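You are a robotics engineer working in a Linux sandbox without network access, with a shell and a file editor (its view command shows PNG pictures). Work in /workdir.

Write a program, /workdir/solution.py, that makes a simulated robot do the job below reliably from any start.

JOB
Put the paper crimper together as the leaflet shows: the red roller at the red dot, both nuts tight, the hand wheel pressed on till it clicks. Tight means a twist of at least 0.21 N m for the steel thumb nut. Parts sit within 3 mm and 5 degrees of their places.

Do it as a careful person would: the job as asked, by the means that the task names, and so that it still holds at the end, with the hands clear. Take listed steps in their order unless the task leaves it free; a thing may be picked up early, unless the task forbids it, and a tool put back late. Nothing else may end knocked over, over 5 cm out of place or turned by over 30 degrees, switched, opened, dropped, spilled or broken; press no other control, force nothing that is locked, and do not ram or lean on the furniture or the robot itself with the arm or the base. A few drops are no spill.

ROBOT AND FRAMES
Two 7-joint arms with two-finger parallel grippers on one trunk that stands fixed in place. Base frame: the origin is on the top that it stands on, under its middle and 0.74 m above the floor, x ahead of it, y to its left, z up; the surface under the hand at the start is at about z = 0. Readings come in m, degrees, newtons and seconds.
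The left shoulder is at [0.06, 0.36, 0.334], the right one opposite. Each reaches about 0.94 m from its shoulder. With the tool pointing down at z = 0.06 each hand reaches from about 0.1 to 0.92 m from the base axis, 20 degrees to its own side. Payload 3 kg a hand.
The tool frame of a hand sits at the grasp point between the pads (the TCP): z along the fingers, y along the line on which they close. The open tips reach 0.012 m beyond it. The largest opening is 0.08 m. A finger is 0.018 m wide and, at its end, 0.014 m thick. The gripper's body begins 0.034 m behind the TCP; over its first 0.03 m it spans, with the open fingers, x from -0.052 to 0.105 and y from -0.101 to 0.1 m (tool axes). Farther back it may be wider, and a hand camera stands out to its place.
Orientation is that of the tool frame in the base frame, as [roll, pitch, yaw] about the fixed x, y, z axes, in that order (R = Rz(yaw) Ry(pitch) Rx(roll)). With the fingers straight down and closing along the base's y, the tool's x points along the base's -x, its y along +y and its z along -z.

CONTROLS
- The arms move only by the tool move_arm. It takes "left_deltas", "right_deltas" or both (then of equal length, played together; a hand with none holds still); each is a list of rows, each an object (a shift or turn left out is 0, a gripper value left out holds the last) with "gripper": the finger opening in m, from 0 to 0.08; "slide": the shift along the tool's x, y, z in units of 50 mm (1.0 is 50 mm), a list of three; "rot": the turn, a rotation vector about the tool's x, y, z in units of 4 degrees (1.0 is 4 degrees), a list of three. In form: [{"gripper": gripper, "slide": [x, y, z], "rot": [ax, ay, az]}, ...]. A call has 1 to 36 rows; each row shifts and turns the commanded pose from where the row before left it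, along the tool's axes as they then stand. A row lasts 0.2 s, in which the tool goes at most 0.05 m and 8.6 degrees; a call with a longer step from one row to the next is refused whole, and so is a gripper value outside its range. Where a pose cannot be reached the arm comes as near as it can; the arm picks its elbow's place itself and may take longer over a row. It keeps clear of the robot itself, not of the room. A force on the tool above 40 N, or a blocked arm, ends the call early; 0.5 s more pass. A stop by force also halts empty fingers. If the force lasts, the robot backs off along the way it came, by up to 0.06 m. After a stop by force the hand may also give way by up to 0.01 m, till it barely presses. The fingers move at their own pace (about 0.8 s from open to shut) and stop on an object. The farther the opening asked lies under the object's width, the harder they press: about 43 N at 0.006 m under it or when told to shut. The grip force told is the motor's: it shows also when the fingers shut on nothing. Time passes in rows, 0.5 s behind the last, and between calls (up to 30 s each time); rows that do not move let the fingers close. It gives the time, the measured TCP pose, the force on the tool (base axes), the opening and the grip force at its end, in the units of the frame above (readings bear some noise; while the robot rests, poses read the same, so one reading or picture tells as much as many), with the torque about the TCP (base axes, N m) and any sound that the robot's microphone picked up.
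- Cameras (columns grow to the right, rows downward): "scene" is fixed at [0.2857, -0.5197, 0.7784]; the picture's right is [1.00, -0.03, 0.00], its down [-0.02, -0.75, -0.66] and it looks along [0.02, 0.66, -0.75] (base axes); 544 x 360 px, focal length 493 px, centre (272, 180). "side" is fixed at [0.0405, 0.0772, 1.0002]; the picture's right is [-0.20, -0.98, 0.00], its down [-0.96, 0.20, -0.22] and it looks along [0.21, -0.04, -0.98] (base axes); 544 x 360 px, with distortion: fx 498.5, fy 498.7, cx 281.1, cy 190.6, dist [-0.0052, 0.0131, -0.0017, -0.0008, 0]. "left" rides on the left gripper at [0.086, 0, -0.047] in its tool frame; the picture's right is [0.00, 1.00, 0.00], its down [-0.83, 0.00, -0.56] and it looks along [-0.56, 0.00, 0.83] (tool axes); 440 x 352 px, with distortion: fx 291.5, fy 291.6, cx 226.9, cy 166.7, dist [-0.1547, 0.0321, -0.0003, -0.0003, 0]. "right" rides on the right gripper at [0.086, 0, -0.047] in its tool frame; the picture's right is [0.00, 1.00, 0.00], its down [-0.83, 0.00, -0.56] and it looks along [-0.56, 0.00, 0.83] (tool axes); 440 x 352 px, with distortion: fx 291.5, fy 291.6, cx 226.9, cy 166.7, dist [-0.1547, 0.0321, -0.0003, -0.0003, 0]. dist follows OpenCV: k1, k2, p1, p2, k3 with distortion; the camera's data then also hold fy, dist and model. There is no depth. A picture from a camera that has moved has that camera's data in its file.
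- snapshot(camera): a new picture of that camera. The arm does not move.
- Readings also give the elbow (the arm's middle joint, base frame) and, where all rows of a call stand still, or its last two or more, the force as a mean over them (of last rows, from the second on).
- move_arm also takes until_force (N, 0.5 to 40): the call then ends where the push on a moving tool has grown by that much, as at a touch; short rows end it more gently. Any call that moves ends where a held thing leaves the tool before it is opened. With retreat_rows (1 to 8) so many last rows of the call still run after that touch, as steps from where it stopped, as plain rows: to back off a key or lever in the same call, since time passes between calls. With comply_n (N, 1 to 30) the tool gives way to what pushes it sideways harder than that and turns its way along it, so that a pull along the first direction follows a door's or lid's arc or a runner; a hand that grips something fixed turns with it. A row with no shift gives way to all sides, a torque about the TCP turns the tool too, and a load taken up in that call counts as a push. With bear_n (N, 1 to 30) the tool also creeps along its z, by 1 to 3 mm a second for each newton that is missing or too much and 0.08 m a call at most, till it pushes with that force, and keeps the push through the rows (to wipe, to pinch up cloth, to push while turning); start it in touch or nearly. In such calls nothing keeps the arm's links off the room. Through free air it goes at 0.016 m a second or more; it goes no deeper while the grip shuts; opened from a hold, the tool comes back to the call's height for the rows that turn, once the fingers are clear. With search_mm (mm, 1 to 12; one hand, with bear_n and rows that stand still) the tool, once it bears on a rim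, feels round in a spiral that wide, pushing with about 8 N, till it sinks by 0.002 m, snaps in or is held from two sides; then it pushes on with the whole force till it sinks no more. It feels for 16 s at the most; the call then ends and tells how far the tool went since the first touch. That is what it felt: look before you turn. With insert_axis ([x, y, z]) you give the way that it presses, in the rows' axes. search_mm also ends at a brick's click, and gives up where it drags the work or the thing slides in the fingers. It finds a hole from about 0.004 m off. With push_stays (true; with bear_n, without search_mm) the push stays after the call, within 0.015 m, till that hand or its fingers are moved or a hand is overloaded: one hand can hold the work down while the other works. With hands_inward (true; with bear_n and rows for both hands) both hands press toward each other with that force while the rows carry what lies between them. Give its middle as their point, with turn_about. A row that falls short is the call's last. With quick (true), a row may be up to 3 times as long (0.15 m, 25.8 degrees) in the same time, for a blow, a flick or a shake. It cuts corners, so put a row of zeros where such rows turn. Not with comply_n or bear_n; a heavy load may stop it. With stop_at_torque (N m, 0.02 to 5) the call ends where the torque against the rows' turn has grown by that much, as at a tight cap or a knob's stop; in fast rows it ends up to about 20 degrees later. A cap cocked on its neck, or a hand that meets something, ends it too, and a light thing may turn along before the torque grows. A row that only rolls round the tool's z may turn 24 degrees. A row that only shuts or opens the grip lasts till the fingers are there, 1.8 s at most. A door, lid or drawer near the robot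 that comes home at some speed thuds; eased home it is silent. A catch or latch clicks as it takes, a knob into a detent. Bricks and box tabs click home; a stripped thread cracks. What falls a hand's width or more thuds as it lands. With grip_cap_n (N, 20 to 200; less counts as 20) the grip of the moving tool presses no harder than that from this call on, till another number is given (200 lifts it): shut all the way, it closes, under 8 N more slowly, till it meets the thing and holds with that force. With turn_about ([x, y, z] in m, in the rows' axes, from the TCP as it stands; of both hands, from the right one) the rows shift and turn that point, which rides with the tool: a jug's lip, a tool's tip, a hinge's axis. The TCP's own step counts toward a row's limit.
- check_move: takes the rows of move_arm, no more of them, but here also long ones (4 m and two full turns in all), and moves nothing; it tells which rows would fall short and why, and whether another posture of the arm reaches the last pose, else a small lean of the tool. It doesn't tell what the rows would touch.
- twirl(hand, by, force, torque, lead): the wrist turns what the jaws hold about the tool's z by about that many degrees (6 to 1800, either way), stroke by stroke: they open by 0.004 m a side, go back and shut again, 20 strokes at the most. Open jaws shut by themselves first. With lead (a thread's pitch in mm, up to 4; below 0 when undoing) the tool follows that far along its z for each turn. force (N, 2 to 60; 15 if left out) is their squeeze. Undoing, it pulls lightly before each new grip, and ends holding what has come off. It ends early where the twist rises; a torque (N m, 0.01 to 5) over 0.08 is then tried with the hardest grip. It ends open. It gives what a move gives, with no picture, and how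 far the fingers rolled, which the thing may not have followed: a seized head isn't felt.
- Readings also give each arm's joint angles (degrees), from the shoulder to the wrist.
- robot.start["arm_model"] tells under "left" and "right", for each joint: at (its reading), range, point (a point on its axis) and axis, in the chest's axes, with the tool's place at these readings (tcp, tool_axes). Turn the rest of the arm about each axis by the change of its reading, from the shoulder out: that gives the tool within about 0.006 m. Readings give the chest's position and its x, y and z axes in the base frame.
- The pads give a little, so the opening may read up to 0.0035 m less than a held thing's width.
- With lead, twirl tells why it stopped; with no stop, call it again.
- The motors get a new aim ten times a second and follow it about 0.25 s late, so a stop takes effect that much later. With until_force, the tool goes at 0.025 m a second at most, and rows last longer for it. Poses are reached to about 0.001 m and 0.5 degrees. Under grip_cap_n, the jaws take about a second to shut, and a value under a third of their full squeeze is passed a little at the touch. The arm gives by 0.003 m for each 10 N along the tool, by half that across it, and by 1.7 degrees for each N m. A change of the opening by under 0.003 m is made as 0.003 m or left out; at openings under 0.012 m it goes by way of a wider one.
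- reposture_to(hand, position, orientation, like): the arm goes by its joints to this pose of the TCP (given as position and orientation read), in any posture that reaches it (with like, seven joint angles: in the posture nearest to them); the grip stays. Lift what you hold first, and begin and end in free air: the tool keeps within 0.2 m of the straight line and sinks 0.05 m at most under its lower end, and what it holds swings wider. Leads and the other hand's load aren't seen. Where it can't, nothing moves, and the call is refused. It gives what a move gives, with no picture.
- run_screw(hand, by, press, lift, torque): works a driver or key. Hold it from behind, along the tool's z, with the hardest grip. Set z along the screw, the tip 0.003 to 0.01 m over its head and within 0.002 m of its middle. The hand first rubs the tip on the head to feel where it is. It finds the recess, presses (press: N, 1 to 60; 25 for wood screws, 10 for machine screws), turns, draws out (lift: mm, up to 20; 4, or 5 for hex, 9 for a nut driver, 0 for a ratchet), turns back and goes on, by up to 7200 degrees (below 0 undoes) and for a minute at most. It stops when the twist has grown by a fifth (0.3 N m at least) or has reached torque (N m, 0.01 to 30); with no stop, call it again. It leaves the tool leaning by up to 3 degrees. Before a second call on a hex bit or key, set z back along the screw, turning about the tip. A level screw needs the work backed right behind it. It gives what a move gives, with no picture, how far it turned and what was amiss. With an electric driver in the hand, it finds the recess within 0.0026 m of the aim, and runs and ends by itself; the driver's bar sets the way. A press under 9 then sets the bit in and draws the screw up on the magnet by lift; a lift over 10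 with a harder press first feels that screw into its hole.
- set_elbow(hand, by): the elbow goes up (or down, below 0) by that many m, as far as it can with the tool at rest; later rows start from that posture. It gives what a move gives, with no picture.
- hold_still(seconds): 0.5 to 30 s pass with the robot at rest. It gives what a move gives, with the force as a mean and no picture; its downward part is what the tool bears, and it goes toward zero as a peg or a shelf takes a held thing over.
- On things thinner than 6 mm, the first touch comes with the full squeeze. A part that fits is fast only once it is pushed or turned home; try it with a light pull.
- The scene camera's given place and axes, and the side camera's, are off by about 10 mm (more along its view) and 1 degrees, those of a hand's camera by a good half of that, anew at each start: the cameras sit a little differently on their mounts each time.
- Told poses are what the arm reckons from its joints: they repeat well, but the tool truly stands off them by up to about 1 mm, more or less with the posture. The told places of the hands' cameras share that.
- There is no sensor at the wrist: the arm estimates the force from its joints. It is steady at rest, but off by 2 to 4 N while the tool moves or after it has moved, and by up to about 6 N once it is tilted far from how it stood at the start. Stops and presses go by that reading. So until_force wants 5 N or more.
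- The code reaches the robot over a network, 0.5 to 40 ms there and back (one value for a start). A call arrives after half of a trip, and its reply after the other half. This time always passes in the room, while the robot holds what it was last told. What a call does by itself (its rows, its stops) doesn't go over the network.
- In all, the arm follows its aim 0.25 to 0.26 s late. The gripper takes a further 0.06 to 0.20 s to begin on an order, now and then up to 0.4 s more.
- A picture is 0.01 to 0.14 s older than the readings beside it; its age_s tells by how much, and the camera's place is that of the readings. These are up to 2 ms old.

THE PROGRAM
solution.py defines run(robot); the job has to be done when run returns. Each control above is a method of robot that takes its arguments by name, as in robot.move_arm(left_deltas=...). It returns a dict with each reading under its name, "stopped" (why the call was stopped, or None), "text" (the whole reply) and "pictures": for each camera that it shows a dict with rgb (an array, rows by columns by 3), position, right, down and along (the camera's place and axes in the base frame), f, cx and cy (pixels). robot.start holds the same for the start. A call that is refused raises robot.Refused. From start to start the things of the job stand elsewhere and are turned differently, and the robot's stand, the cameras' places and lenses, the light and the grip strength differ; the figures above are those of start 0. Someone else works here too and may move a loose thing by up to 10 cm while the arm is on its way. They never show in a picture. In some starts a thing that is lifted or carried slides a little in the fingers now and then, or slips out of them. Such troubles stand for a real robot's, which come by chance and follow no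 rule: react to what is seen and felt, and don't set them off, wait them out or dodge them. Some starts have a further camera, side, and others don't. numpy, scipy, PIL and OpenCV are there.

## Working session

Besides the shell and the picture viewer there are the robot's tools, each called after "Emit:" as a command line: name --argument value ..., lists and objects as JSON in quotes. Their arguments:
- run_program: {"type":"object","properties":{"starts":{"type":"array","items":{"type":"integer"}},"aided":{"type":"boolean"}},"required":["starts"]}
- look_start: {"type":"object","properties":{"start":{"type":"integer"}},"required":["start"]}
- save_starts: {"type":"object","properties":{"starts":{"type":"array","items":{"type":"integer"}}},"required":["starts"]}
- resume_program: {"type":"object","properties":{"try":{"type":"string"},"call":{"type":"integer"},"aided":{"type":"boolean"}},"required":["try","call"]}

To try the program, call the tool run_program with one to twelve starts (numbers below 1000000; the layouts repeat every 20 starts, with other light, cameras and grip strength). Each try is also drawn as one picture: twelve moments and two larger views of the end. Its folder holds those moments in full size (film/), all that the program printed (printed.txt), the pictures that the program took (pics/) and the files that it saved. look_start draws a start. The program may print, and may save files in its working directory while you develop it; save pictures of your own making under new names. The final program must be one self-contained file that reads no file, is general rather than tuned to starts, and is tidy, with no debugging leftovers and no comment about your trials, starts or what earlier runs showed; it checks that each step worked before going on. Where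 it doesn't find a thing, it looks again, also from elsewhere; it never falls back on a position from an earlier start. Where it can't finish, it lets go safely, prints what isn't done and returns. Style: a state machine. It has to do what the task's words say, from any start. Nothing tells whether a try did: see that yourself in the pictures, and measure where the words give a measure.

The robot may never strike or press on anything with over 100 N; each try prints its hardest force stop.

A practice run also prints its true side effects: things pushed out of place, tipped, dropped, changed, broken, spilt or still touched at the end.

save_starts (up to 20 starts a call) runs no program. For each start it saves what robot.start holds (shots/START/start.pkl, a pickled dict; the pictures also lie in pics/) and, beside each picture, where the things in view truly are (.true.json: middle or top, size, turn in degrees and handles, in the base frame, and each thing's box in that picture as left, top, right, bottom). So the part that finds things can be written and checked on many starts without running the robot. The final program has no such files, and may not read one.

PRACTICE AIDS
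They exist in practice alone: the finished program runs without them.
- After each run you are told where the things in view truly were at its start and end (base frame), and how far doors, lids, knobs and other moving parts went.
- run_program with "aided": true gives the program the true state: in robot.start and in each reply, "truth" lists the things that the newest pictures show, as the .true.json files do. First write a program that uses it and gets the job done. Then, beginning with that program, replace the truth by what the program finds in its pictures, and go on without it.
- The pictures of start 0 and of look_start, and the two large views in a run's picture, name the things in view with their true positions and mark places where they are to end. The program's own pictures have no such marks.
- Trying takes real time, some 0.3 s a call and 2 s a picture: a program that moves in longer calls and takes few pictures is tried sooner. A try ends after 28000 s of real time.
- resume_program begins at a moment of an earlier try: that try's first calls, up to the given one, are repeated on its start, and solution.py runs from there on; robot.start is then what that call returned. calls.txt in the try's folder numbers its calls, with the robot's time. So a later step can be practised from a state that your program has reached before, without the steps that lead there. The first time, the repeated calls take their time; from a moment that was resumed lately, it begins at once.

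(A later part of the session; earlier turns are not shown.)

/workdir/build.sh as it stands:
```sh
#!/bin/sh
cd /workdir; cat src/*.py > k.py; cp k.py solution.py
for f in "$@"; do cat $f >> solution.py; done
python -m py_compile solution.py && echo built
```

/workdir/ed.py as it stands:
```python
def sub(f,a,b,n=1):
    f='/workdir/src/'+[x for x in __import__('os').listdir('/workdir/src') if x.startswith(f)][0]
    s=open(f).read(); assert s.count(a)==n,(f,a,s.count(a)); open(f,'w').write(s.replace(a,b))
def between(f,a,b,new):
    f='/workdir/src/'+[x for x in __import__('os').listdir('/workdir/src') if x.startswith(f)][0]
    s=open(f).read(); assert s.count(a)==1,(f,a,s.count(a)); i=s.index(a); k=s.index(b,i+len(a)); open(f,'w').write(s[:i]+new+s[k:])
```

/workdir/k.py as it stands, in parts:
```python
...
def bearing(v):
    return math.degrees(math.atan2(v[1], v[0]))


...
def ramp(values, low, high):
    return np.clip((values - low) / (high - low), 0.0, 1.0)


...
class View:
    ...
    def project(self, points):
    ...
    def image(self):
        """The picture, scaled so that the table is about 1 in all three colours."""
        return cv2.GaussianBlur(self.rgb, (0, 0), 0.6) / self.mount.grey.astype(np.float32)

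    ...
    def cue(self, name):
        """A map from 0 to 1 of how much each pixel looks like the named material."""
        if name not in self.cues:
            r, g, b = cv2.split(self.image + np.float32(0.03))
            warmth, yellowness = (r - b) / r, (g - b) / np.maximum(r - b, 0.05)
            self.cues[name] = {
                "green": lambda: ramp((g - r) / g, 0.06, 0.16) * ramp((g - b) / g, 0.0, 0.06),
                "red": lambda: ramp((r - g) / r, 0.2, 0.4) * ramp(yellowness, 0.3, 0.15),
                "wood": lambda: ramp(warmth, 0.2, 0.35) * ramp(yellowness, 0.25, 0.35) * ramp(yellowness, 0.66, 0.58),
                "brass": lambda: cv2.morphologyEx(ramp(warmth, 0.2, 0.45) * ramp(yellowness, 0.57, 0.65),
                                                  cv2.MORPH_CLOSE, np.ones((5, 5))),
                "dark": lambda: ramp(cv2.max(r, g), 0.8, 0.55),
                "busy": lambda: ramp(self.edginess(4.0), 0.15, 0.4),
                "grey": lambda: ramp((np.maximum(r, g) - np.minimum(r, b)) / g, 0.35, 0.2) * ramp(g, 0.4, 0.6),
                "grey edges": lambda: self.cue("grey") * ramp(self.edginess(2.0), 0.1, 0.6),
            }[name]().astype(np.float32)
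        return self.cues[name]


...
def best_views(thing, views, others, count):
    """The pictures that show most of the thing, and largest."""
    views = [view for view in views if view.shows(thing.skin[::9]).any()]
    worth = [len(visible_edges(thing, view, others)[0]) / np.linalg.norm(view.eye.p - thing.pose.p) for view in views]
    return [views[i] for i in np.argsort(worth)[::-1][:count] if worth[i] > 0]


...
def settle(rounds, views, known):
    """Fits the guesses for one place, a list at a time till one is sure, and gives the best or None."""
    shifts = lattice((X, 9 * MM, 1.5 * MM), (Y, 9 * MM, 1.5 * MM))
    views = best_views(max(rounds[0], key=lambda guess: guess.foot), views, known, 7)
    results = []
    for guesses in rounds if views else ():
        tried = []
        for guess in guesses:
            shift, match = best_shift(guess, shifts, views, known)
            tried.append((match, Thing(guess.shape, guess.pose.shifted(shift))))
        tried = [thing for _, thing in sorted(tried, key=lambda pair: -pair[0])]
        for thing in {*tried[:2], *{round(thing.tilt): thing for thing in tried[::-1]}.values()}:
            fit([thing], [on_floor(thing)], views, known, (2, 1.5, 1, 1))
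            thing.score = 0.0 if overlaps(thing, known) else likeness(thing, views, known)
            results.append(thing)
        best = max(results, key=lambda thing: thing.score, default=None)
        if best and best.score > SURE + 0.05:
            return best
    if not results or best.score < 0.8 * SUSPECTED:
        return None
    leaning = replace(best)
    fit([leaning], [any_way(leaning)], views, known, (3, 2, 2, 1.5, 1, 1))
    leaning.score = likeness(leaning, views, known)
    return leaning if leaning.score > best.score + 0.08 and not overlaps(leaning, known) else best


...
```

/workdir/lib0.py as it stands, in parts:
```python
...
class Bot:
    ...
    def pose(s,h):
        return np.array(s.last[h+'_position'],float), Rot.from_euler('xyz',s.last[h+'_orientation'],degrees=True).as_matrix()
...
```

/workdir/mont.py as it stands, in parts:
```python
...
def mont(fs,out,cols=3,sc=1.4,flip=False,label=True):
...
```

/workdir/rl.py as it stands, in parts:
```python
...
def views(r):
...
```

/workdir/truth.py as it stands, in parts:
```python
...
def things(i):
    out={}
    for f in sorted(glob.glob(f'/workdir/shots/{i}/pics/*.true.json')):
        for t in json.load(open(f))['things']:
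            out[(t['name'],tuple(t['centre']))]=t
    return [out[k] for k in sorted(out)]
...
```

```bash
cd /workdir && cat src/80_job.py
```

```text
# ---------------------------------------------------------------- the job

PATIENCE = 8            # setbacks or detours in a row after which the job is given up
SEATED = 2 * MM         # how far over its seat a part may rest
TOUCH = 7               # N
TIGHT = 0.21            # N m
THREAD = 1.25 * MM      # the pitch of the studs


class Job:
    """A state machine: each state is a method that does one thing and gives the next state."""

    def __init__(self, robot):
        self.robot = robot
        self.left, self.right = Arm(robot, "left"), Arm(robot, "right")
        self.left.twin, self.right.twin = self.right, self.left
        self.arm = self.right
        self.bench = Bench()
        self.errand = None
        self.suspect = None
        self.held = None
        self.hold = None
        self.setbacks = 0
        self.detours = 0
        self.searches = 0
        self.pulls = 0
        self.firm = 0
        self.doubts = []

    def run(self):
        state = self.begin
        while state:
            try:
                state = state()
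            except (Setback, self.robot.Refused) as trouble:
                print(f"{state.__name__}: {trouble}")
                self.setbacks += 1
                state = self.recover if self.setbacks <= PATIENCE else self.give_up

    # -- helpers

    @property
    def plan(self):
        return self.errand.plan

    def arms(self):
        """What it costs to use each arm."""
        return {self.arm: 0.0, self.arm.twin: 1.5}

    def park(self, arm):
        if np.abs(arm.q - arm.parked).max() > 3:
            travel(arm, arm.chain.forward(arm.parked)[0], arm.parked, self.bench.around())

    def use(self, arm):
        self.park(arm.twin)
        self.arm = arm

    def make_round(self, arm):
        """Pictures of the whole bench."""
        self.use(arm)
        swivel, stops = ROUNDS[arm.name]
        poses = [Pose(np.array([x, y, 0.3 + 0.015 * (self.searches % 3)]), tool_axes(yaw, -10 - 6 * (self.searches % 3)))
                 for x, y, yaw in stops]
        travel(arm, poses[0], arm.chain.posture(poses[0], swivel), self.bench.around())
        arm.grip(0.08)
        views = []
        for pose in poses:
            arm.feel(pose, 0.045)
            views.append(arm.look())
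        return views

    def look_closely(self, thing):
        """Pictures of a thing from several sides."""
        stops = viewpoints(self.bench, thing, self.arm)
        if len(stops) < 2 and len(other := viewpoints(self.bench, thing, self.arm.twin)) > len(stops):
            self.use(self.arm.twin)
            stops = other
        views = []
        for stance in stops:
            travel(self.arm, stance.tool, stance.q, self.bench.around())
            descend(self.arm, stance, 0.0)
            views.append(self.arm.look())
        return views

    def still_holding(self):
        return abs(self.arm.opening - self.hold.width) < self.hold.play

    def held_now(self):
        """The held part where it is now."""
        if not self.still_holding():
            raise Setback(f"the {self.held.shape.name} is not in the hand")
        self.held.pose = self.arm.tool @ self.hold.pose
        return self.held

    def tool_for(self, pose):
        """The hand's pose that has the held part at this pose, its foot exactly so even if the hand leans."""
        tool = pose @ self.hold.pose.inverse()
        foot = self.hold.pose.place(-self.held.shape.half * Z)
        return tool.shifted((self.arm.aim.R - self.arm.tool.R) @ foot)

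    def let_go(self):
        """Opens the fingers and rises off the part, which is a thing on the bench again."""
        thing, self.held = self.held_now(), None
        self.bench.things.append(thing)
        self.arm.grip(self.plan.put.opening)
        return thing

    def is_down(self):
        """Whether the held part is as low as its seat lets it go, allowing for a slide in the fingers."""
        thing = self.held_now()
        over = thing.pose.p[2] - self.plan.put.thing.p[2] - (SEATED if thing.shape.half < 0.03 else 4 * SEATED)
        if 0 < over < 0.012:
            drop = sag(thing, self.arm.look())
            if drop > 1.5 * MM:
                self.hold.pose = self.hold.pose.shifted(-drop * self.arm.tool.R[2])
                over -= drop
        return over < 0

    def twists(self, middle):
        """Turns the nut on in small steps with the hardest grip, and gives the twist after each as felt in letting go.

        The pads carry most on the nut's flats, so the steps sweep over some of these.
        """
        arm = self.arm
        arm.move(Pose(middle.p, middle.R @ about(Z, -35)))
        for angle in range(-28, 36, 7):
            arm.grip(0.0)
            arm.feel(Pose(middle.p, middle.R @ about(Z, angle)), 2 * MM, sweep=3.6)
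            strained = arm.moment
            arm.grip(self.plan.put.opening)
            yield (strained - arm.moment)[2]

    def clicked(self):
        return any(word in self.arm.heard for word in ("snap", "click"))

    def back_off(self, thing):
        self.arm.move(self.arm.aim.shifted(max(0.045, thing.top + 0.03 - self.arm.tool.p[2]) * Z), 0.012)

    # -- finding out

    def begin(self):
        """Gets to know the bench and the cameras."""
        views = self.make_round(self.left) + self.make_round(self.right)
        if not self.bench.learn(views):
            self.searches += 1
            raise Setback("the crimper's base is not found")
        self.bench.complete(views)
        self.bench.clutter = find_clutter(views, self.bench.things)
        return self.choose

    def survey(self):
        """Looks over the bench again: first with the arm at work, and with the other if a part is still missing."""
        self.searches += 1
        bench, views = self.bench, []
        for arm in (self.arm, self.arm.twin):
            views += self.make_round(arm)
            bench.check(views)
            bench.check_crimper(views)
            bench.complete(views)
            if not any(map(bench.missing, KIT)):
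                break
        return self.choose

    def inspect(self):
        """Finds out from near how a doubtful part lies, and whether it is one at all."""
        thing, bench = self.suspect, self.bench
        views = self.look_closely(thing)
        bench.things.remove(thing)
        found = [part for part in find_parts(views, thing.shape, bench.things, 1, [thing]) if part.score > BELIEVED]
        if not found:
            bench.refuted.append(thing)
            raise Setback(f"no {thing.shape.name} shows where one was expected")
        bench.things.append(replace(found[0], inspected=True))
        return self.choose

    def choose(self):
        """Decides which part goes where next."""
        seats = self.bench.open_seats()
        if not seats:
            return self.finish
        if seats[0].shape is DRIVE and not self.bench.dot_seen:
            raise Setback("the red dot is not found")
        if not self.bench.loose(seats[0].shape):
            raise Setback(f"no {seats[0].shape.name} is found")
        self.errand = next_errand(self.bench, seats, self.arms())
        if self.errand is None:
            raise Setback(f"there is no way to bring the {seats[0].label} to its place")
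        thing = self.plan.thing
        if thing.shape.is_round and not thing.inspected and (thing.score < BELIEVED + 0.04 or not upright(thing)):
            self.suspect = thing
            return self.inspect
        self.detours += self.errand.seat is None
        return self.approach if self.detours <= 2 * PATIENCE else self.give_up

    # -- fetching a part

    def approach(self):
        """Brings the open hand over the part, and makes sure that all still lies as it did."""
        arm, thing, pick, bench = self.plan.arm, self.plan.thing, self.plan.pick, self.bench
        self.use(arm)
        travel(arm, pick.tool, pick.q, bench.around())
        arm.grip(pick.opening)
        if gone := bench.check([arm.look()]):
            raise Setback(f"the {gone[0].shape.name} is no longer where it was")
        descend(arm, pick, max(0.045, thing.top + 0.03 - pick.tool.p[2]))
        view, before = arm.look(), thing.pose
        if gone := bench.check([view]):
            raise Setback(f"the {gone[0].shape.name} is no longer where it was")
        fit([thing], [on_floor(thing, 2 * MM)], [view], bench.things)
        distance, angle = before.apart(thing.pose)
        if distance > 3 * MM or angle > 8:
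            self.detours += 1
            return self.choose
        change = thing.pose @ before.inverse()
        pick.tool, pick.thing = change @ pick.tool, change @ pick.thing
        return self.grasp

    def grasp(self):
        """Shuts the fingers on the part and lifts it."""
        arm, thing, pick, hold = self.arm, self.plan.thing, self.plan.pick, self.plan.hold
        arm.move(pick.tool.shifted(max(8 * MM, thing.top + 0.015 - pick.tool.p[2]) * Z), 0.015)
        if arm.feel(pick.tool, 3 * MM, until_force=10) and arm.tool.apart(pick.tool)[0] > 2.5 * MM:
            arm.failed.append(pick.tool)
            raise Setback(f"the fingers met something beside the {thing.shape.name}")
        measured = arm.tool.inverse() @ pick.thing
        arm.grip(0.0)
        if abs(arm.opening - hold.width) > hold.play:
            thing.inspected, thing.score = False, 0.0
            raise Setback(f"the fingers did not get the {thing.shape.name}")
        # The pads centre the part and square it to themselves; in their plane it stays as it was.
        lean = rotvec_of(measured.R @ hold.pose.R.T)[1]
        place = np.array([measured.p[0], hold.pose.p[1], measured.p[2]])
        self.hold = replace(hold, pose=Pose(place, turn(lean * Y) @ hold.pose.R), width=arm.opening)
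        self.held, arm.heard = thing, ""
        self.bench.things.remove(thing)
        arm.move(arm.aim.shifted(0.024 * Z), 4 * MM)
        return self.carry

    def carry(self):
        """Takes the part to above where it is to go."""
        put = self.plan.put
        travel(self.arm, put.tool, put.q, self.bench.around(), self.hold.pose.place(self.held_now().shape.skin))
        self.held_now()
        return self.insert if self.errand.seat else self.lay

    def lay(self):
        """Sets the part down on the table."""
        arm, put = self.arm, self.plan.put
        descend(arm, put, 0.015)
        arm.feel(self.tool_for(put.thing).shifted(-3 * MM * Z), 2 * MM, until_force=TOUCH - 1)
        thing = self.let_go()
        self.back_off(thing)
        thing.inspected, thing.score = False, 0.0
        if thing.foot < 5 * MM:
            thing.pose = settled(thing.shape, thing.pose).pose
        self.suspect = thing
        return self.inspect

    # -- putting it in its place

    def insert(self):
        """Lowers the part into its seat, and feels round for it where it rests too high."""
        arm, put, seat = self.arm, self.plan.put, self.errand.seat
        part = self.bench.seated(seat)
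        standing = np.vstack([thing.skin for thing in self.bench.things if thing.fixed and thing.shape is not LEAFLET])
        entry = standing[level_gaps(standing, part.skin) < 3 * MM, 2].max() - part.foot - seat.slack * MM
        descend(arm, put, entry + 0.025)
        arm.move(self.tool_for(put.thing).shifted((entry + 0.012) * Z), 0.008)
        goal = self.tool_for(put.thing)
        for reach in (0, 4, 7, 11):
            if reach:
                arm.play([{}, {}], bear_n=10, search_mm=reach, insert_axis=(-arm.tool.R[2]).tolist())
                goal = arm.aim.shifted((put.thing.p - self.held_now().pose.p) * Z)
            if not reach or not self.is_down():
                arm.feel(goal.shifted(-6 * MM * Z), (2 if entry < 0.04 else 4) * MM, until_force=TOUCH)
            if self.is_down():
                return {NUT: self.screw, WHEEL: self.press}.get(seat.shape, self.release)
        raise Setback(f"the {seat.label} does not go in")

    def screw(self):
        """Runs the nut down its stud till it resists or must be down."""
        arm, nut = self.arm, self.plan.thing
        if self.held:
            self.let_go()
            self.firm = self.pulls = 0
        start, way = arm.aim, (nut.pose.p - self.bench.seated(self.errand.seat).pose.p)[2]
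        turns, stopped = arm.twirl(2.0 if way > THREAD else 1.0, THREAD, 1.4 * TIGHT, self.plan.put.opening)
        nut.pose = nut.pose.shifted(-np.clip(way, 0.0, turns * THREAD) * Z)
        arm.move(Pose(nut.pose.p - start.R @ self.hold.pose.p, start.R))
        return self.tighten if stopped or way < THREAD else self.screw

    def tighten(self):
        """Pulls at the nut till it has twice stood more than the twist that counts as tight."""
        twists = []
        for twist in self.twists(self.arm.aim):
            twists.append(twist)
            self.firm += twist > 1.2 * TIGHT
            if self.firm == 2:
                break
        self.pulls += 1
        if self.firm < 2 and self.pulls < PATIENCE:
            return self.screw if np.mean(twists) < TIGHT / 3 else self.tighten
        if self.firm < 2:
            self.doubts.append("a thumb nut slipped in the fingers before it stood the twist asked for")
        self.back_off(self.plan.thing)
        return self.verify

    def press(self):
        """Presses the hand wheel on till it clicks, if need be with the fingertips."""
        arm = self.arm
        for force in (20, 28):
            if not self.clicked():
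                arm.feel(arm.aim.shifted(-0.016 * Z), 1.5 * MM, until_force=force)
        thing = self.let_go()
        self.back_off(thing)
        if not self.clicked():
            arm.grip(0.0)
            top = Pose(thing.pose.p + (thing.shape.half + 0.012) * Z, swing(arm.aim.axis, -Z) @ arm.aim.R)
            arm.move(top.shifted(0.01 * Z))
            arm.feel(top.shifted(-0.016 * Z), 1.5 * MM, until_force=33)
            self.back_off(thing)
        if not self.clicked():
            self.doubts.append("the hand wheel was pressed hard, but no click was heard")
        return self.verify

    def release(self):
        self.back_off(self.let_go())
        return self.verify

    def verify(self):
        """Looks whether the part sits in its place."""
        thing, seat, bench = self.plan.thing, self.errand.seat, self.bench
        part, views = bench.seated(seat), [self.arm.look()]
        thing.pose = part.pose
        if seating(thing, views, bench.things) < SUSPECTED:
            views += self.look_closely(thing)
        bench.things.remove(thing)
        if seating(part, views, bench.things) < SUSPECTED:
            raise Setback(f"the {seat.label} is not in its place")
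        bench.things.append(part)
        bench.look_for_dot(views)
        print(f"{seat.label}: in place")
        self.setbacks = self.detours = 0
        return self.choose

    # -- when something goes wrong, and at the end

    def recover(self):
        """Frees the hand, laying aside what it holds, and has the bench looked at again."""
        arm, bench = self.arm, self.bench
        if self.held and self.still_holding():
            thing, pick = self.held_now(), self.plan.pick
            if flat(arm.tool.p - pick.tool.p) < 0.01:
                arm.failed.append(pick.tool)
                self.errand = Errand(replace(self.plan, put=pick))
                return self.lay
            tilt = angle_between(pick.thing.axis, Z) if thing.shape.is_round else 0.0
            put = first(best_stance(arm, Goals(goals).candidates(self.hold, bench.around()))
                        for goals in (table_goals(bench, thing, [(tilt, 0.0)]), [(pick.thing, 0.0)]))
            if put is None:
                return self.give_up
            self.errand = Errand(replace(self.plan, put=put))
            return self.carry
        self.held = None
        if arm.tool.p[2] < TRAVEL_LEVEL:
            arm.grip(max(arm.opening, self.plan.pick.opening if self.errand else 0.0))
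            arm.feel(arm.aim.shifted(0.04 * Z), 0.01)
        return self.survey if bench.base else self.begin

    def give_up(self):
        """Sets down what is in the hand, as softly as can be."""
        arm = self.arm
        try:
            if self.held and self.still_holding():
                arm.feel(arm.aim.shifted(-self.held_now().foot * Z), 4 * MM, until_force=TOUCH)
                self.back_off(self.let_go())
        except (Setback, self.robot.Refused) as trouble:
            print(f"give_up: {trouble}")
        return self.finish

    def finish(self):
        """Takes the hands away and tells how the job stands."""
        for arm in (self.arm, self.arm.twin):
            try:
                self.park(arm)
            except (Setback, self.robot.Refused) as trouble:
                print(f"finish: {trouble}")
        missing = [seat.label for seat in SEATS if not (self.bench.base and self.bench.occupant(seat))]
        print(f"Not done: {', '.join(missing)}." if missing else "The crimper is put together.")
        for doubt in self.doubts:
            print(f"Not confirmed: {doubt}.")
        return None


def run(robot):
    Job(robot).run()
```

```bash
cd /workdir && cat t25.py t26.py t6.py rl.py dev.py lg.sh; ls runs* 2>/dev/null | tail -30; ls
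```

```text
from rl import *
import sys
A=views('031_start9'); t0=[v for v in A if 285<v.n<=299][0].things[-1]
groups={}
for v in A:
    if v.tag in('begin','survey','inspect'):
        if not groups or v.n-last>6 or v.tag!=ltag: groups[v.n]=[]; k=v.n
        groups[k].append(v); last=v.n; ltag=v.tag
K0=[v for v in A if v.tag=='approach'][0].things
for k,V in list(groups.items())[:9]:
    K=[x for x in (V[0].things or K0) if not(x.shape is BUSH and flat(x.pose.p-t0.pose.p)<.02)]
    if not any(shown(t0,v,K) for v in V): continue
    rounds=ways_to_lie(BUSH,t0.pose.p,K); views_=best_views(t0,V,K,7); out=[]
    shifts = lattice((X, 9 * MM, 1.5 * MM), (Y, 9 * MM, 1.5 * MM))
    for g in rounds[0]+rounds[1]:
        s,m=best_shift(g,shifts,views_,K); u=Thing(BUSH,g.pose.shifted(s)); fit([u],[on_floor(u)],views_,K,(2,1.5,1,1)); u.score=likeness(u,views_,K); out.append((u.score,m,u))
    out.sort(key=lambda x:-x[0]); seen=set()
    print(k,V[0].tag,len(V),[desc(x) for x in find_parts(V,BUSH,K,1)])
    for s,m,u in out:
        key=(round(u.tilt),round(bearing(u.pose.axis)/40) if u.tilt>5 else 0)
        if key not in seen and len(seen)<4: seen.add(key); print('    ',desc(u),'b%.0f m%.2f sil %.2f'%(bearing(u.pose.axis),m,silhouette(u,views_,K)))
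from rl import *; from mont import mont
A=views('031_start9'); V=[v for v in A if 285<v.n<=299]; t=V[0].things[-1]; K=V[0].things[:-1]
V+=best_views(t,[v for v in A if v.tag=='begin'],K,5); ims=[]
for v in V:
    c=v.project(t.pose.p).astype(int); s=30
    im=np.dstack([v.cue('brass')*255]*3); rgb=v.image[:,:,::-1]*130
    ims.append(np.clip(np.vstack([a[max(0,c[1]-s):c[1]+s,max(0,c[0]-s):c[0]+s] for a in (rgb,im)]),0,255).astype(np.uint8))
mont(ims,'/tmp/m.png',8,2.6)
from data import *
import time,sys
np.set_printoptions(precision=0,suppress=True,linewidth=200)
cal=pickle.load(open('cal.pkl','rb')); N={'base':BASE,'plate':PLATE,'parts block':BLOCK}
SH={'brass bush':BUSH,'steel thumb nut':NUT,'hand wheel':WHEEL,'spacer sleeve':SLEEVE,'drive roller':DRIVE,'idle roller':IDLER,'paper crimper leaflet':LEAFLET,'bearing plate':PLATE}
for i in map(int,sys.argv[1:]):
    vs,m,tr=load(i); sv=[v for v in vs if v.tag=='survey']; t0=time.time()
    for h in m: m[h].correct(cal[i,h][0])
    T=[Thing(N[n],Pose(p,R)) for n,p,R in cal[i,'right'][1] if n!='plate']
    T.append(find_leaflet(sv,T[0],T)); wall=find_wall(sv,T)
    for shape,n in KIT.items():
        T+=find_parts(sv,shape,T,n)
    cl=find_clutter(sv,T)
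    lf=[x for x in tr if x['name']=='paper crimper leaflet'][0]
    s=f"{i} t{time.time()-t0:.0f} wall {wall*1e3:.0f} dot {find_dot(sv,T[0],T)} {bearing(T[0].pose.R[:,0]):.0f} cl {len(cl)} lyaw {bearing(T[3].pose.R[:,0])-90-lf['yaw']:.1f}|"
    used=[]
    for t in T[3:]:
        c=[x for x in tr if SH.get(x['name']) is t.shape]; x=min(c,key=lambda x:np.linalg.norm(x['centre']-t.pose.p)); e=(t.pose.p-x['centre'])*1e3; used.append(x)
        bad=np.abs(e).max()>(5 if t.shape is LEAFLET else 2.2) or abs(t.tilt-x['tilt'])>2 and t.shape is not LEAFLET
        s+=f" {t.shape.name[:2]}{t.score*100:.0f}"+(f" !!{t.pose.p*1e3} e{e} t{t.tilt:.0f}/{x['tilt']}" if bad else '')
    s+=' MISSING '+str([(x['name'],x['centre']) for x in tr if x['name'] in SH and x not in used])
    print(s.replace(' MISSING []',''),flush=True)
    pickle.dump(([(t.shape.name,t.pose.p,t.pose.R) for t in T],wall,cl),open(f'v/found{i}.pkl','wb'))
from k import *
import pickle,glob,time
np.set_printoptions(precision=1,suppress=True,linewidth=200)
SHAPES={s.name:s for s in (BASE,PLATE,BLOCK,LEAFLET,BUSH,NUT,WHEEL,SLEEVE,DRIVE,IDLER,PEG)}
TN={BUSH:'brass bush',NUT:'steel thumb nut',WHEEL:'hand wheel',SLEEVE:'spacer sleeve',DRIVE:'drive roller',IDLER:'idle roller',PLATE:'bearing plate',BLOCK:'parts block'}
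def rdir(r): return sorted(glob.glob(f'/workdir/runs/{r}*'))[0]
def desc(t): return f"{t.shape.name}{t.pose.p*1e3} t{t.tilt:.0f} s{t.score:.2f}"
def views(r):
    raw=pickle.load(open(rdir(r)+'/views.pkl','rb')); M={}
    for x in raw[::-1]:
        if x['hand'] not in M: m=M[x['hand']]=Mount(); m.correct(x['err']); m.grey=x['grey']
    out=[]
    for x in raw:
        v=View(x['pic'],M[x['hand']],Pose(x['p'],x['R']),x['w']); v.tag,v.n,v.truth,v.hand=x['tag'],x['n'],x['truth'],x['hand']
        v.things=[Thing(SHAPES[n],Pose(p,R),f) for n,p,R,f in x['things']]
        v.held=x['held'] and Thing(SHAPES[x['held'][0]],v.tool@Pose(*x['held'][1:])); out.append(v)
    return out
def true_of(t,truth):
    c=[x for x in (truth or []) if x['name']==TN.get(t.shape)]
    return min(c,key=lambda x:np.linalg.norm(x['centre']-t.pose.p)) if c else None
class R_: pass
def job(i=0):
    r=R_(); r.start=pickle.load(open(f'/workdir/shots/{i}/start.pkl','rb')); return Job(r)
def state(r,n):
    st=[s for s in pickle.load(open(rdir(r)+'/states.pkl','rb')) if s['n']==n][0]; j=job()
    b=j.bench; b.things=[Thing(SHAPES[n],Pose(p,R),f,s,i) for n,p,R,f,s,i in st['things']]; b.base=b.things[0]
    b.clutter,b.walls,b.dot_seen=st['clutter'],st['walls'],st['dot']; j.arm=getattr(j,st['arm'])
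    b.backdrop=Surroundings([t for t in b.things if t.shape is LEAFLET][0].skin,b.walls)
    for a in (j.left,j.right): a.failed=[Pose(*x) for x in st['failed'][a.name]]
    return j
def pdesc(e):
    if e is None: return 'NONE'
    p=e.plan; yp=lambda s:f"y{bearing(np.cross(Z,s.tool.R[:,1])*-1):.0f} p{math.degrees(math.asin(np.clip(-s.tool.R[2,0],-1,1))):.0f} c{s.cost:.1f}"
    return f"{p.arm.name[0]} {desc(p.thing)[:-6]} -> {e.seat and (e.seat.label,e.seat.x) or f'table{p.put.thing.p*1e3} t{angle_between(p.put.thing.axis,Z):.0f}'} cost {p.cost:.1f} | {yp(p.pick)} | {yp(p.put)}"
def topview(b,label=''):
    S=700; im=np.full((int(.78*S),int(1.0*S),3),235,np.uint8); px=lambda p:np.c_[(0.64-p[:,1])*S,(0.73-p[:,0])*S].astype(int)
    C={BUSH:(0,170,220),NUT:(130,130,130),WHEEL:(0,0,0),SLEEVE:(60,60,60),DRIVE:(0,0,220),IDLER:(200,150,100),PLATE:(0,200,0),BASE:(0,110,0),BLOCK:(110,160,200),LEAFLET:(220,200,200),PEG:(0,0,0)}
    for t in sorted(b.things,key=lambda t:t.top if t.shape is not BASE else .018):
        for part in t.shape.body: cv2.fillConvexPoly(im,cv2.convexHull(px(t.pose.place(part))),C[t.shape])
        if t.shape.is_round and not upright(t): cv2.putText(im,'%.0f'%t.tilt,tuple(px(t.pose.p[None])[0]+[8,0]),0,.4,(255,0,0))
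    for u in px(b.clutter): cv2.circle(im,tuple(u),2,(255,0,255),-1)
    cv2.circle(im,tuple(px(np.zeros((1,3)))[0]),int(.085*S),(0,0,0),1); x=int((.64-b.walls[1])*S); cv2.line(im,(x,0),(x,999),(0,0,0))
    cv2.putText(im,label,(10,20),0,.6,(0,0,0)); return im


# ================================================================ development hooks
import pickle, time, os, traceback
np.set_printoptions(precision=1, suppress=True, linewidth=200)
LOG=open('log.txt','w'); T0=time.time(); VIEWS=[]; CUR={'state':'','truth':None,'n':0}
def log(*a): print(f'[{time.time()-T0:.0f}s c{CUR["n"]}]',*a,file=LOG,flush=True)
TN={BUSH:'brass bush',NUT:'steel thumb nut',WHEEL:'hand wheel',SLEEVE:'spacer sleeve',DRIVE:'drive roller',IDLER:'idle roller',PLATE:'bearing plate',BLOCK:'parts block'}
def desc(t): return f"{t.shape.name}{t.pose.p*1e3} t{t.tilt:.0f} s{t.score:.2f}"
def true_of(t):
    c=[x for x in (CUR['truth'] or []) if x['name']==TN.get(t.shape)]
    return min(c,key=lambda x:np.linalg.norm(x['centre']-t.pose.p)) if c else None
LIMIT=900; P0=time.process_time()
def watch():
    if time.process_time()-P0>LIMIT: log('WATCHDOG'); raise RuntimeError('watchdog')
_plan_move=plan_move
def plan_move(*a,**k):
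    watch(); return _plan_move(*a,**k)
class Spy:
    def __init__(s,r): s.r=r; s.start=r.start; s.Refused=r.Refused
    def __getattr__(s,n):
        def f(**k):
            CUR['n']+=1; watch()
            try: r=getattr(s.r,n)(**k)
            except s.r.Refused as e: log('   REFUSED',n,e); raise
            if n=='snapshot': CUR['truth']=r.get('truth'); CUR['pic']=r['pictures'][k['camera']]
            elif n=='check_move':
                if any('fall short' in q for q in r): log('   check',r['text'][:200])
            else:
                h=k.get('hand') or ('left' if 'left_deltas' in k else 'right')
                o={a:b for a,b in k.items() if a in('until_force','search_mm','stop_at_torque','torque')}
                log('    ',n[:5],h[0],np.array(r[h+'_position'])*1e3,'w%.1f'%(r[h+'_gripper_width']*1e3),'F',r[h+'_force'],o or '',(r.get('stopped') or '')[:110].replace('stopped in ',''),r.get('heard') or '',r.get('fingers rolled') or '')
            return r
        return f
_look=Arm.look
def look(self):
    v=_look(self); j=CUR['job']
    VIEWS.append(dict(tag=CUR['state'],truth=CUR['truth'],hand=self.name,pic=dict(CUR['pic'],rgb=np.asarray(CUR['pic']['rgb'],np.uint8)),p=self.tool.p,R=self.tool.R,w=self.opening,q=self.q,n=CUR['n'],
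        err=self.mount.error,grey=self.mount.grey,things=[(t.shape.name,t.pose.p,t.pose.R,t.fixed) for t in j.bench.things],
        held=j.held and (j.held.shape.name,j.hold.pose.p,j.hold.pose.R)))
    return v
Arm.look=look
_check=Bench.check
def check(self,views):
    before={t:t.pose for t in self.things}; g=_check(self,views)
    for t in g:
        x=true_of(t); log('  GONE',desc(t),x and (x['centre'],x['tilt']))
    return g
Bench.check=check
def snap_state(j):
    b=j.bench
    return dict(things=[(t.shape.name,t.pose.p,t.pose.R,t.fixed,t.score,t.inspected) for t in b.things],clutter=b.clutter,walls=b.walls,dot=b.dot_seen,arm=j.arm.name,n=CUR['n'],
      mounts={a.name:(a.mount.error,a.mount.grey) for a in (j.left,j.right)},failed={a.name:[(p.p,p.R) for p in a.failed] for a in (j.left,j.right)})
STATES=[]
def wrap_state(name):
    f=getattr(Job,name)
    def g(self):
        CUR['state']=name; CUR['job']=self; log(name); t=time.time()
        if name=='choose': STATES.append(snap_state(self))
        if name==globals().get('STOP_AT'): return None
        try: r=f(self)
        except Setback as e: log('  SETBACK',e); raise
        if name in('begin','survey','inspect'):
            log('  walls',self.bench.walls*1e3,'dot',self.bench.dot_seen,'base',self.bench.base.pose.p*1e3,'%.1f'%bearing(self.bench.base.pose.R[:,0]),'; '.join(desc(t) for t in self.bench.loose()))
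        if name=='choose' and r!=self.finish:
            p=self.plan; yp=lambda s:f"yaw{bearing(np.cross(Z,s.tool.R[:,1])*-1):.0f} pit{math.degrees(math.asin(np.clip(-s.tool.R[2,0],-1,1))):.0f} o{s.opening*1e3:.0f} c{s.cost:.1f}"
            log(f"  PLAN {time.time()-t:.0f}s",p.arm.name,desc(p.thing),'->',self.errand.seat and (self.errand.seat.label,self.errand.seat.x) or f"table{p.put.thing.p*1e3} t{angle_between(p.put.thing.axis,Z):.0f}",f"cost {p.cost:.1f} hold",p.hold.pose.p*1e3,'|',yp(p.pick),'|',yp(p.put))
        if name=='approach' and (x:=true_of(self.plan.thing)): log('  err',(self.plan.thing.pose.p-x['centre'])*1e3)
        if name=='carry' and globals().get('SLID'):
            v=self.arm.look(); x=true_of(self.held)
            if x: log('  slid',(x['centre']-self.held.pose.p)@self.arm.tool.R*1e3,'tilt',x['tilt'],'%.1f'%self.held.tilt)
        if name=='insert' and self.held: log('  over seat',(self.held.pose.p-self.plan.put.thing.p)*1e3)
        if name=='verify' and (x:=true_of(self.plan.thing)): log('  true seat',(x['centre']-self.plan.thing.pose.p)*1e3,x['tilt'])
        return r
    g.__name__=name; setattr(Job,name,g)
for n in 'begin survey inspect choose approach grasp carry lay insert screw tighten press release verify recover give_up finish'.split(): wrap_state(n)
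_seating=seating
def seating(thing,views,others):
    r=_seating(thing,views,others)
    if CUR['state']!='survey' or (r<.3)==(thing in others): log('  seating %.2f'%r,desc(thing),len(views))
    return r
_tw=Job.twists
def twists(self,m):
    for r in _tw(self,m): log('  twist %.2f'%r); yield r
Job.twists=twists
_sag=sag
def sag(t,v):
    r=_sag(t,v); x=true_of(t); log('  sag %.1f'%(r*1e3),x and (x['centre']-t.pose.p)*1e3); return r
SHAPES={s.name:s for s in (BASE,PLATE,BLOCK,LEAFLET,BUSH,NUT,WHEEL,SLEEVE,DRIVE,IDLER,PEG)}
def restore(j,st):
    b=j.bench; b.things=[Thing(SHAPES[n],Pose(p,R),f,s,i) for n,p,R,f,s,i in st['things']]; b.base=b.things[0]
    b.clutter,b.walls,b.dot_seen=st['clutter'],st['walls'],st['dot']; j.arm=getattr(j,st['arm'])
    b.backdrop=Surroundings([t for t in b.things if t.shape is LEAFLET][0].skin,b.walls)
    for a in (j.left,j.right):
        a.mount.correct(st['mounts'][a.name][0]); a.mount.grey=st['mounts'][a.name][1]; a.failed=[Pose(*x) for x in st['failed'][a.name]]
def run(robot):
    import builtins; out=[]
    global print
    try:
        if globals().get('RESUME'):
            st=[s for s in pickle.load(open(f'/workdir/runs/{RESUME[0]}/states.pkl','rb')) if s['n']==RESUME[1]][0]
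            s0=pickle.load(open('/workdir/shots/0/start.pkl','rb')); robot.start=dict(s0,**robot.hold_still(seconds=0.5)); CUR['n']=RESUME[1]+1
            j=Job(Spy(robot)); restore(j,st); j.begin=j.choose
        else: j=Job(Spy(robot))
        j.run()
    finally:
        pickle.dump(VIEWS,open('views.pkl','wb')); pickle.dump(STATES,open('states.pkl','wb')); log('END cpu %.0f'%(time.process_time()-P0))
#!/bin/sh
# short log of a run
grep -v "^\[[0-9]*s c[0-9]*\]      " runs/$1/log.txt | grep -v "\] \(choose\|approach\|grasp\|carry\|insert\|release\|verify\|recover\|lay\)$" | sed 's/  */ /g; s/\[ /[/g; s/ t0 / /g; s/\([0-9]\)\. /\1 /g; s/\.\]/]/g' | cut -c1-${2:-170}
015_start18
016_start18
017_start18
018_start18
019_start18
020_start18
021_start18
022_start18
023_start8
024_start8
025_start10
025_start14
025_start18
025_start19
025_start3
025_start5
026_start1
026_start13
027_start1
027_start13
028_start1
029_start13
029_start18
029_start6
029_start8
030_start1
031_start11
031_start12
031_start15
031_start9
__pycache__
build.sh
cal.pkl
cam.py
data.py
dev.py
dev_collect.py
dims.py
draw.py
dry.py
ed.py
ex0.py
ex1.py
k.py
lg.sh
lib0.py
mont.py
o1
o2
pics
rl.py
runs
shots
show.py
solution.py
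src
src_ctx3
start0
t1.py
t10.py
t11.py
t12.py
t13.py
t14.py
t2.py
t20.py
t21.py
t22.py
t23.py
t24.py
t25.py
t26.py
t3.py
t4.py
t5.py
t6.py
t7.py
t8.py
t9.py
t_kin.py
truth.py
tw.sh
v
why.py
```

```bash
cd /workdir && cat > t27.py <<'E'
from rl import *; from mont import mont
A=views('031_start9'); V=[v for v in A if 285<v.n<=299]; t=V[0].things[-1]; K=V[0].things[:-1]
V+=best_views(t,[v for v in A if v.tag=='begin'],K,5); ims=[]
for v in V:
    c=v.project(t.pose.p).astype(int); s=30
    r,g,b=cv2.split(v.image+np.float32(0.03)); w=(r-b)/r; y=(g-b)/np.maximum(r-b,.05)
    G=lambda a:np.dstack([np.clip(a,0,1)*255]*3)
    rgb=v.image[:,:,::-1]*130
    ims.append(np.clip(np.vstack([a[max(0,c[1]-s):c[1]+s,max(0,c[0]-s):c[0]+s] for a in (rgb,G(w),G(ramp(y,.3,.8)),G(v.cue('brass')))]),0,255).astype(np.uint8))
mont(ims,'/tmp/m.png',8,2.6)
E
export OMP_NUM_THREADS=1 OPENBLAS_NUM_THREADS=1; timeout 200 python t27.py
```

```text
(no output)
```

View /tmp/m.png

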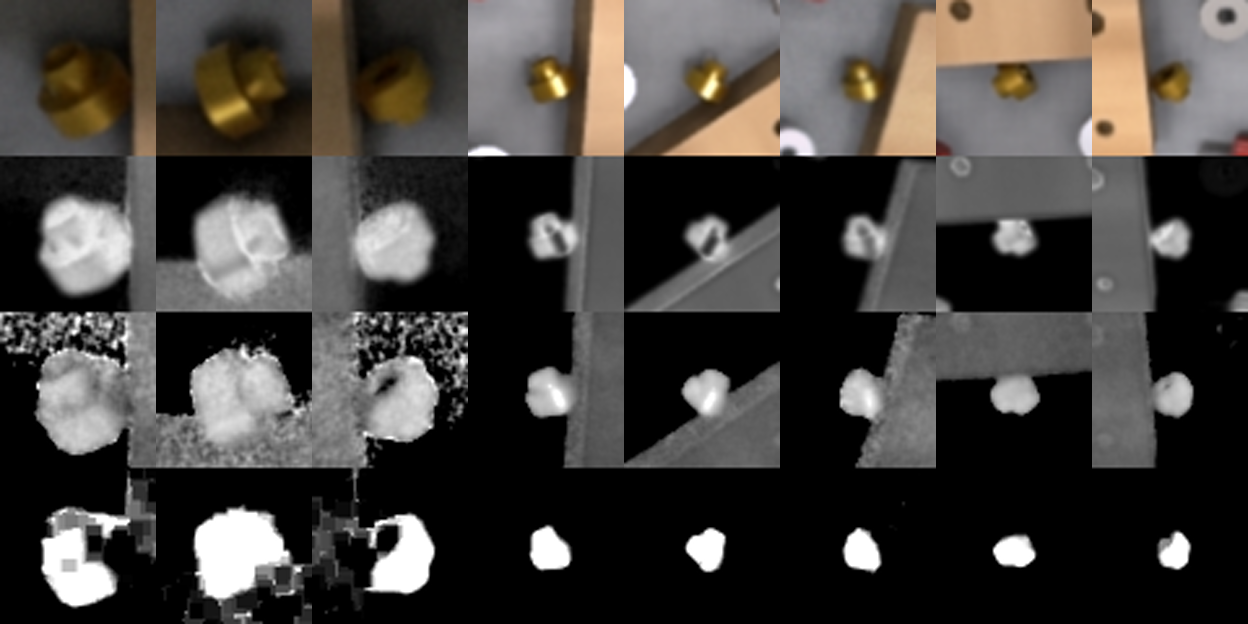

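```bash
cd /workdir && python - <<'E'
from ed import *
sub('10','''                "brass": lambda: cv2.morphologyEx(ramp(warmth, 0.2, 0.45) * ramp(yellowness, 0.57, 0.65),
                                                  cv2.MORPH_CLOSE, np.ones((5, 5))),
''','''                "brass": lambda: np.maximum(ramp(warmth, 0.25, 0.5) * ramp(yellowness, 0.57, 0.65),
                                            ramp(warmth, 0.6, 0.7) * ramp(yellowness, 0.3, 0.4)),
''')
E
./build.sh; export OMP_NUM_THREADS=1 OPENBLAS_NUM_THREADS=1; timeout 200 python t27.py; timeout 500 python t25.py
```

```text
built
5 begin 14 ['bush[457.1  17.7  10.4] t90 s0.44']
     bush[457.1  17.6  10.4] t90 s0.44 b-151 m0.20 sil 0.74
     bush[454.9  17.4   8. ] t0 s0.39 b0 m0.50 sil 0.67
     bush[456.3  16.   10.4] t90 s0.36 b103 m0.29 sil 0.69
     bush[456.5  15.6   9.3] t57 s0.35 b121 m0.39 sil 0.66
80 inspect 3 ['bush[456.9  17.6  10.4] t90 s0.61']
     bush[456.9  17.6  10.4] t90 s0.62 b-150 m0.55 sil 0.86
     bush[450.9  14.1  10.4] t90 s0.52 b29 m0.24 sil 0.77
     bush[451.8  15.8   9.3] t57 s0.50 b2 m0.33 sil 0.84
     bush[453.   13.    9.3] t57 s0.48 b60 m0.29 sil 0.81
256 survey 14 ['bush[230.4 325.3   8. ] t0 s0.69']
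     bush[457.3  17.7  10.4] t90 s0.43 b-149 m0.30 sil 0.73
     bush[455.   17.3   8. ] t0 s0.38 b0 m0.52 sil 0.65
     bush[456.   15.8  10.4] t90 s0.36 b100 m0.30 sil 0.69
     bush[455.5  13.5   9.3] t57 s0.35 b89 m0.34 sil 0.65
289 inspect 3 ['bush[457.2  18.6  10.4] t90 s0.50']
     bush[457.2  18.6  10.4] t90 s0.50 b-151 m0.33 sil 0.82
     bush[455.3  17.4   8. ] t0 s0.45 b0 m0.23 sil 0.83
     bush[454.3  14.9   9.3] t57 s0.43 b74 m0.19 sil 0.79
     bush[456.1  15.8   9.3] t57 s0.42 b104 m0.20 sil 0.80
306 survey 14 ['bush[455.2  17.8   8. ] t0 s0.34']
     bush[457.2  17.6  10.4] t90 s0.43 b-151 m0.19 sil 0.72
     bush[455.1  17.3   8. ] t0 s0.37 b0 m0.55 sil 0.63
     bush[456.   16.2  10.4] t90 s0.36 b97 m0.27 sil 0.68
     bush[455.6  13.6   9.3] t57 s0.34 b91 m0.36 sil 0.63
360 survey 112 ['bush[454.2  18.2  10.4] t90 s0.39']
     bush[457.5  18.   10.4] t90 s0.41 b-150 m0.24 sil 0.70
     bush[454.6  18.7  10.4] t90 s0.36 b-47 m0.34 sil 0.68
     bush[456.2  15.3  10.4] t90 s0.35 b99 m0.28 sil 0.68
     bush[455.9  19.1   8. ] t0 s0.34 b0 m0.55 sil 0.58
```

View /tmp/m.png

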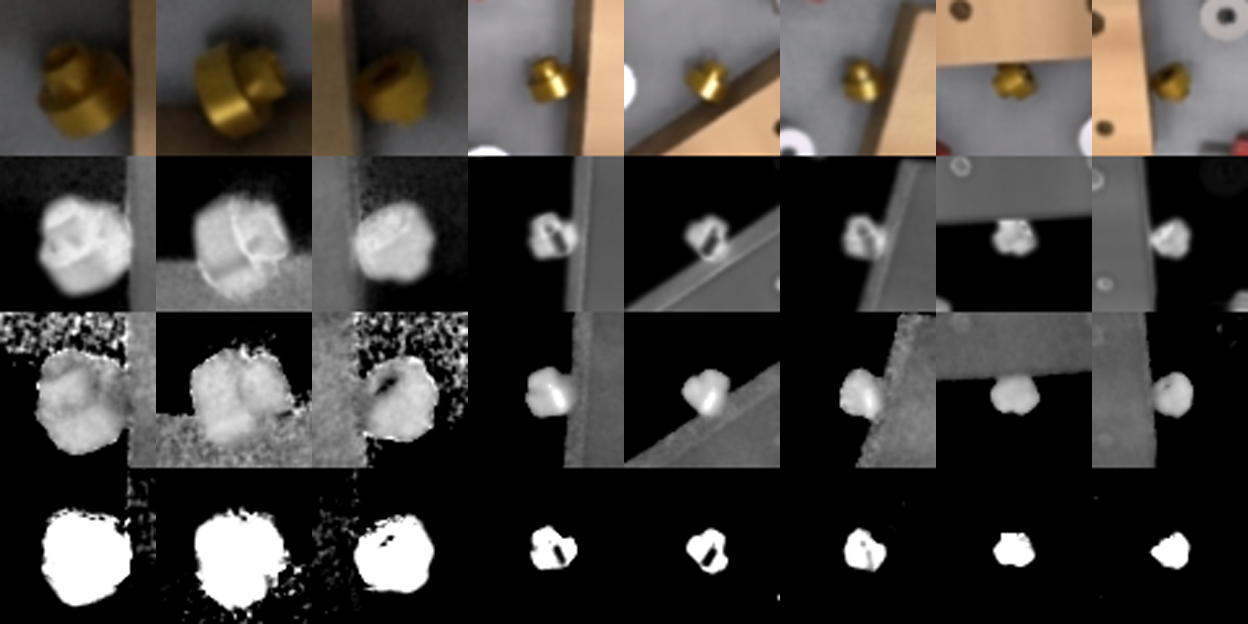

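```bash
cd /workdir && python - <<'E'
from ed import *
sub('10','''                "brass": lambda: np.maximum(ramp(warmth, 0.25, 0.5) * ramp(yellowness, 0.57, 0.65),
                                            ramp(warmth, 0.6, 0.7) * ramp(yellowness, 0.3, 0.4)),
''','''                "lit brass": lambda: ramp(warmth, 0.25, 0.5) * ramp(yellowness, 0.57, 0.65),
                "shaded brass": lambda: ramp(warmth, 0.6, 0.7) * ramp(yellowness, 0.3, 0.4),
                "brass": lambda: ndimage.grey_closing(np.maximum(self.cue("lit brass"), self.cue("shaded brass")), 5),
''')
sub('25','''        for thing in {*tried[:2], *{round(thing.tilt): thing for thing in tried[::-1]}.values()}:
''','''        kinds = {(round(thing.tilt), round(bearing(thing.pose.axis) / 45)): thing for thing in tried[::-1]}
        for thing in dict.fromkeys([*tried[:2], *kinds.values()]):
''')
E
./build.sh; export OMP_NUM_THREADS=1 OPENBLAS_NUM_THREADS=1; (timeout 560 python t25.py > /tmp/o25 &) ; timeout 560 python t6.py 0 1 2 4 6 7 9 11 12 13 15 16 17; cat /tmp/o25
```

```text
built
0 t19 wall 532 dot -1 90 cl 883 lyaw 0.0| le0 pl79 re64 sl86 sl81 ha57 id50 bu77 bu75 bu71 bu66 nu74 nu63
1 t62 wall 583 dot -1 90 cl 812 lyaw -0.5| le0 pl62 re62 sl75 sl74 ha55 id50 bu69 bu68 bu58 bu54 nu68 nu46
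2 t34 wall 533 dot -1 90 cl 526 lyaw 0.0| le0 pl63 re67 sl78 sl77 ha54 id56 bu74 bu71 bu68 bu67 nu64 nu63
4 t48 wall 534 dot -1 90 cl 498 lyaw 0.0| le0 pl68 re64 sl87 sl82 ha55 id49 bu77 bu74 bu67 bu53 nu66 nu61
6 t18 wall 533 dot -1 90 cl 793 lyaw -0.5| le0 pl74 re66 sl87 sl83 ha56 id46 bu76 bu70 bu70 bu68 nu69 nu61
7 t19 wall 533 dot -1 90 cl 452 lyaw -0.5| le0 pl67 re51 sl82 sl80 ha58 id48 bu66 bu65 bu64 bu53 nu64 nu60
9 t31 wall 632 dot -1 90 cl 1077 lyaw 0.0| le0 pl70 re45 sl84 sl75 ha50 id54 bu73 bu66 bu66 bu47 nu67 nu64
11 t21 wall 533 dot -1 90 cl 453 lyaw -0.5| le0 pl64 re56 sl81 sl77 ha55 id53 bu75 bu62 bu55 bu54 nu68 nu57
12 t14 wall 531 dot -1 90 cl 519 lyaw 0.0| le0 pl76 re68 sl86 sl81 ha57 id52 bu67 bu66 bu65 bu58 nu67 nu65
13 t29 wall 582 dot -1 90 cl 859 lyaw 0.0| le0 pl76 re63 sl84 sl83 ha55 id50 bu68 bu67 bu67 bu58 nu68 nu53
15 t28 wall 581 dot -1 90 cl 943 lyaw 0.0| le0 pl66 re57 sl79 sl76 ha58 id54 bu69 bu62 bu51 bu49 nu64 nu55
16 t30 wall 583 dot -1 90 cl 1050 lyaw -0.5| le0 pl73 re71 sl88 sl80 ha55 id51 bu73 bu66 bu49 bu43 nu66 nu54
17 t22 wall 532 dot -1 90 cl 498 lyaw 0.0| le0 pl74 re67 sl87 sl84 ha55 id51 bu74 bu70 bu67 bu57 nu71 nu66
5 begin 14 ['bush[457.   17.7  10.4] t90 s0.47']
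     bush[457.1  17.6  10.4] t90 s0.47 b-151 m0.20 sil 0.77
     bush[454.9  17.4   8. ] t0 s0.42 b0 m0.50 sil 0.70
     bush[456.3  16.   10.4] t90 s0.38 b103 m0.29 sil 0.72
     bush[456.5  15.6   9.3] t57 s0.37 b121 m0.39 sil 0.69
80 inspect 3 ['bush[456.9  17.6  10.4] t90 s0.62']
     bush[456.9  17.6  10.4] t90 s0.63 b-150 m0.55 sil 0.87
     bush[450.9  14.1  10.4] t90 s0.54 b29 m0.24 sil 0.79
     bush[451.8  15.8   9.3] t57 s0.51 b2 m0.33 sil 0.85
     bush[453.   13.    9.3] t57 s0.49 b60 m0.29 sil 0.82
256 survey 14 ['bush[230.3 325.4   8. ] t0 s0.70']
     bush[457.3  17.7  10.4] t90 s0.46 b-149 m0.30 sil 0.75
     bush[455.   17.3   8. ] t0 s0.40 b0 m0.52 sil 0.67
     bush[455.4  15.7  10.4] t90 s0.38 b92 m0.27 sil 0.72
     bush[455.5  13.5   9.3] t57 s0.38 b89 m0.34 sil 0.68
289 inspect 3 ['bush[457.2  18.6  10.4] t90 s0.49']
     bush[457.2  18.6  10.4] t90 s0.49 b-151 m0.33 sil 0.81
     bush[455.3  17.4   8. ] t0 s0.45 b0 m0.23 sil 0.83
     bush[454.3  14.9   9.3] t57 s0.42 b74 m0.19 sil 0.78
     bush[456.1  15.8   9.3] t57 s0.41 b104 m0.20 sil 0.80
306 survey 14 ['bush[457.2  17.7  10.4] t90 s0.46']
     bush[457.2  17.7  10.4] t90 s0.46 b-150 m0.31 sil 0.75
     bush[455.1  17.3   8. ] t0 s0.40 b0 m0.55 sil 0.66
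     bush[456.   16.2  10.4] t90 s0.39 b97 m0.27 sil 0.71
     bush[455.6  13.6   9.3] t57 s0.37 b91 m0.36 sil 0.67
360 survey 112 ['bush[457.3  17.7  10.4] t90 s0.48']
     bush[457.5  18.   10.4] t90 s0.47 b-150 m0.24 sil 0.78
     bush[454.6  18.7  10.4] t90 s0.44 b-47 m0.34 sil 0.77
     bush[456.2  15.3  10.4] t90 s0.41 b99 m0.28 sil 0.76
     bush[453.6  16.3   9.3] t57 s0.41 b5 m0.32 sil 0.73
```

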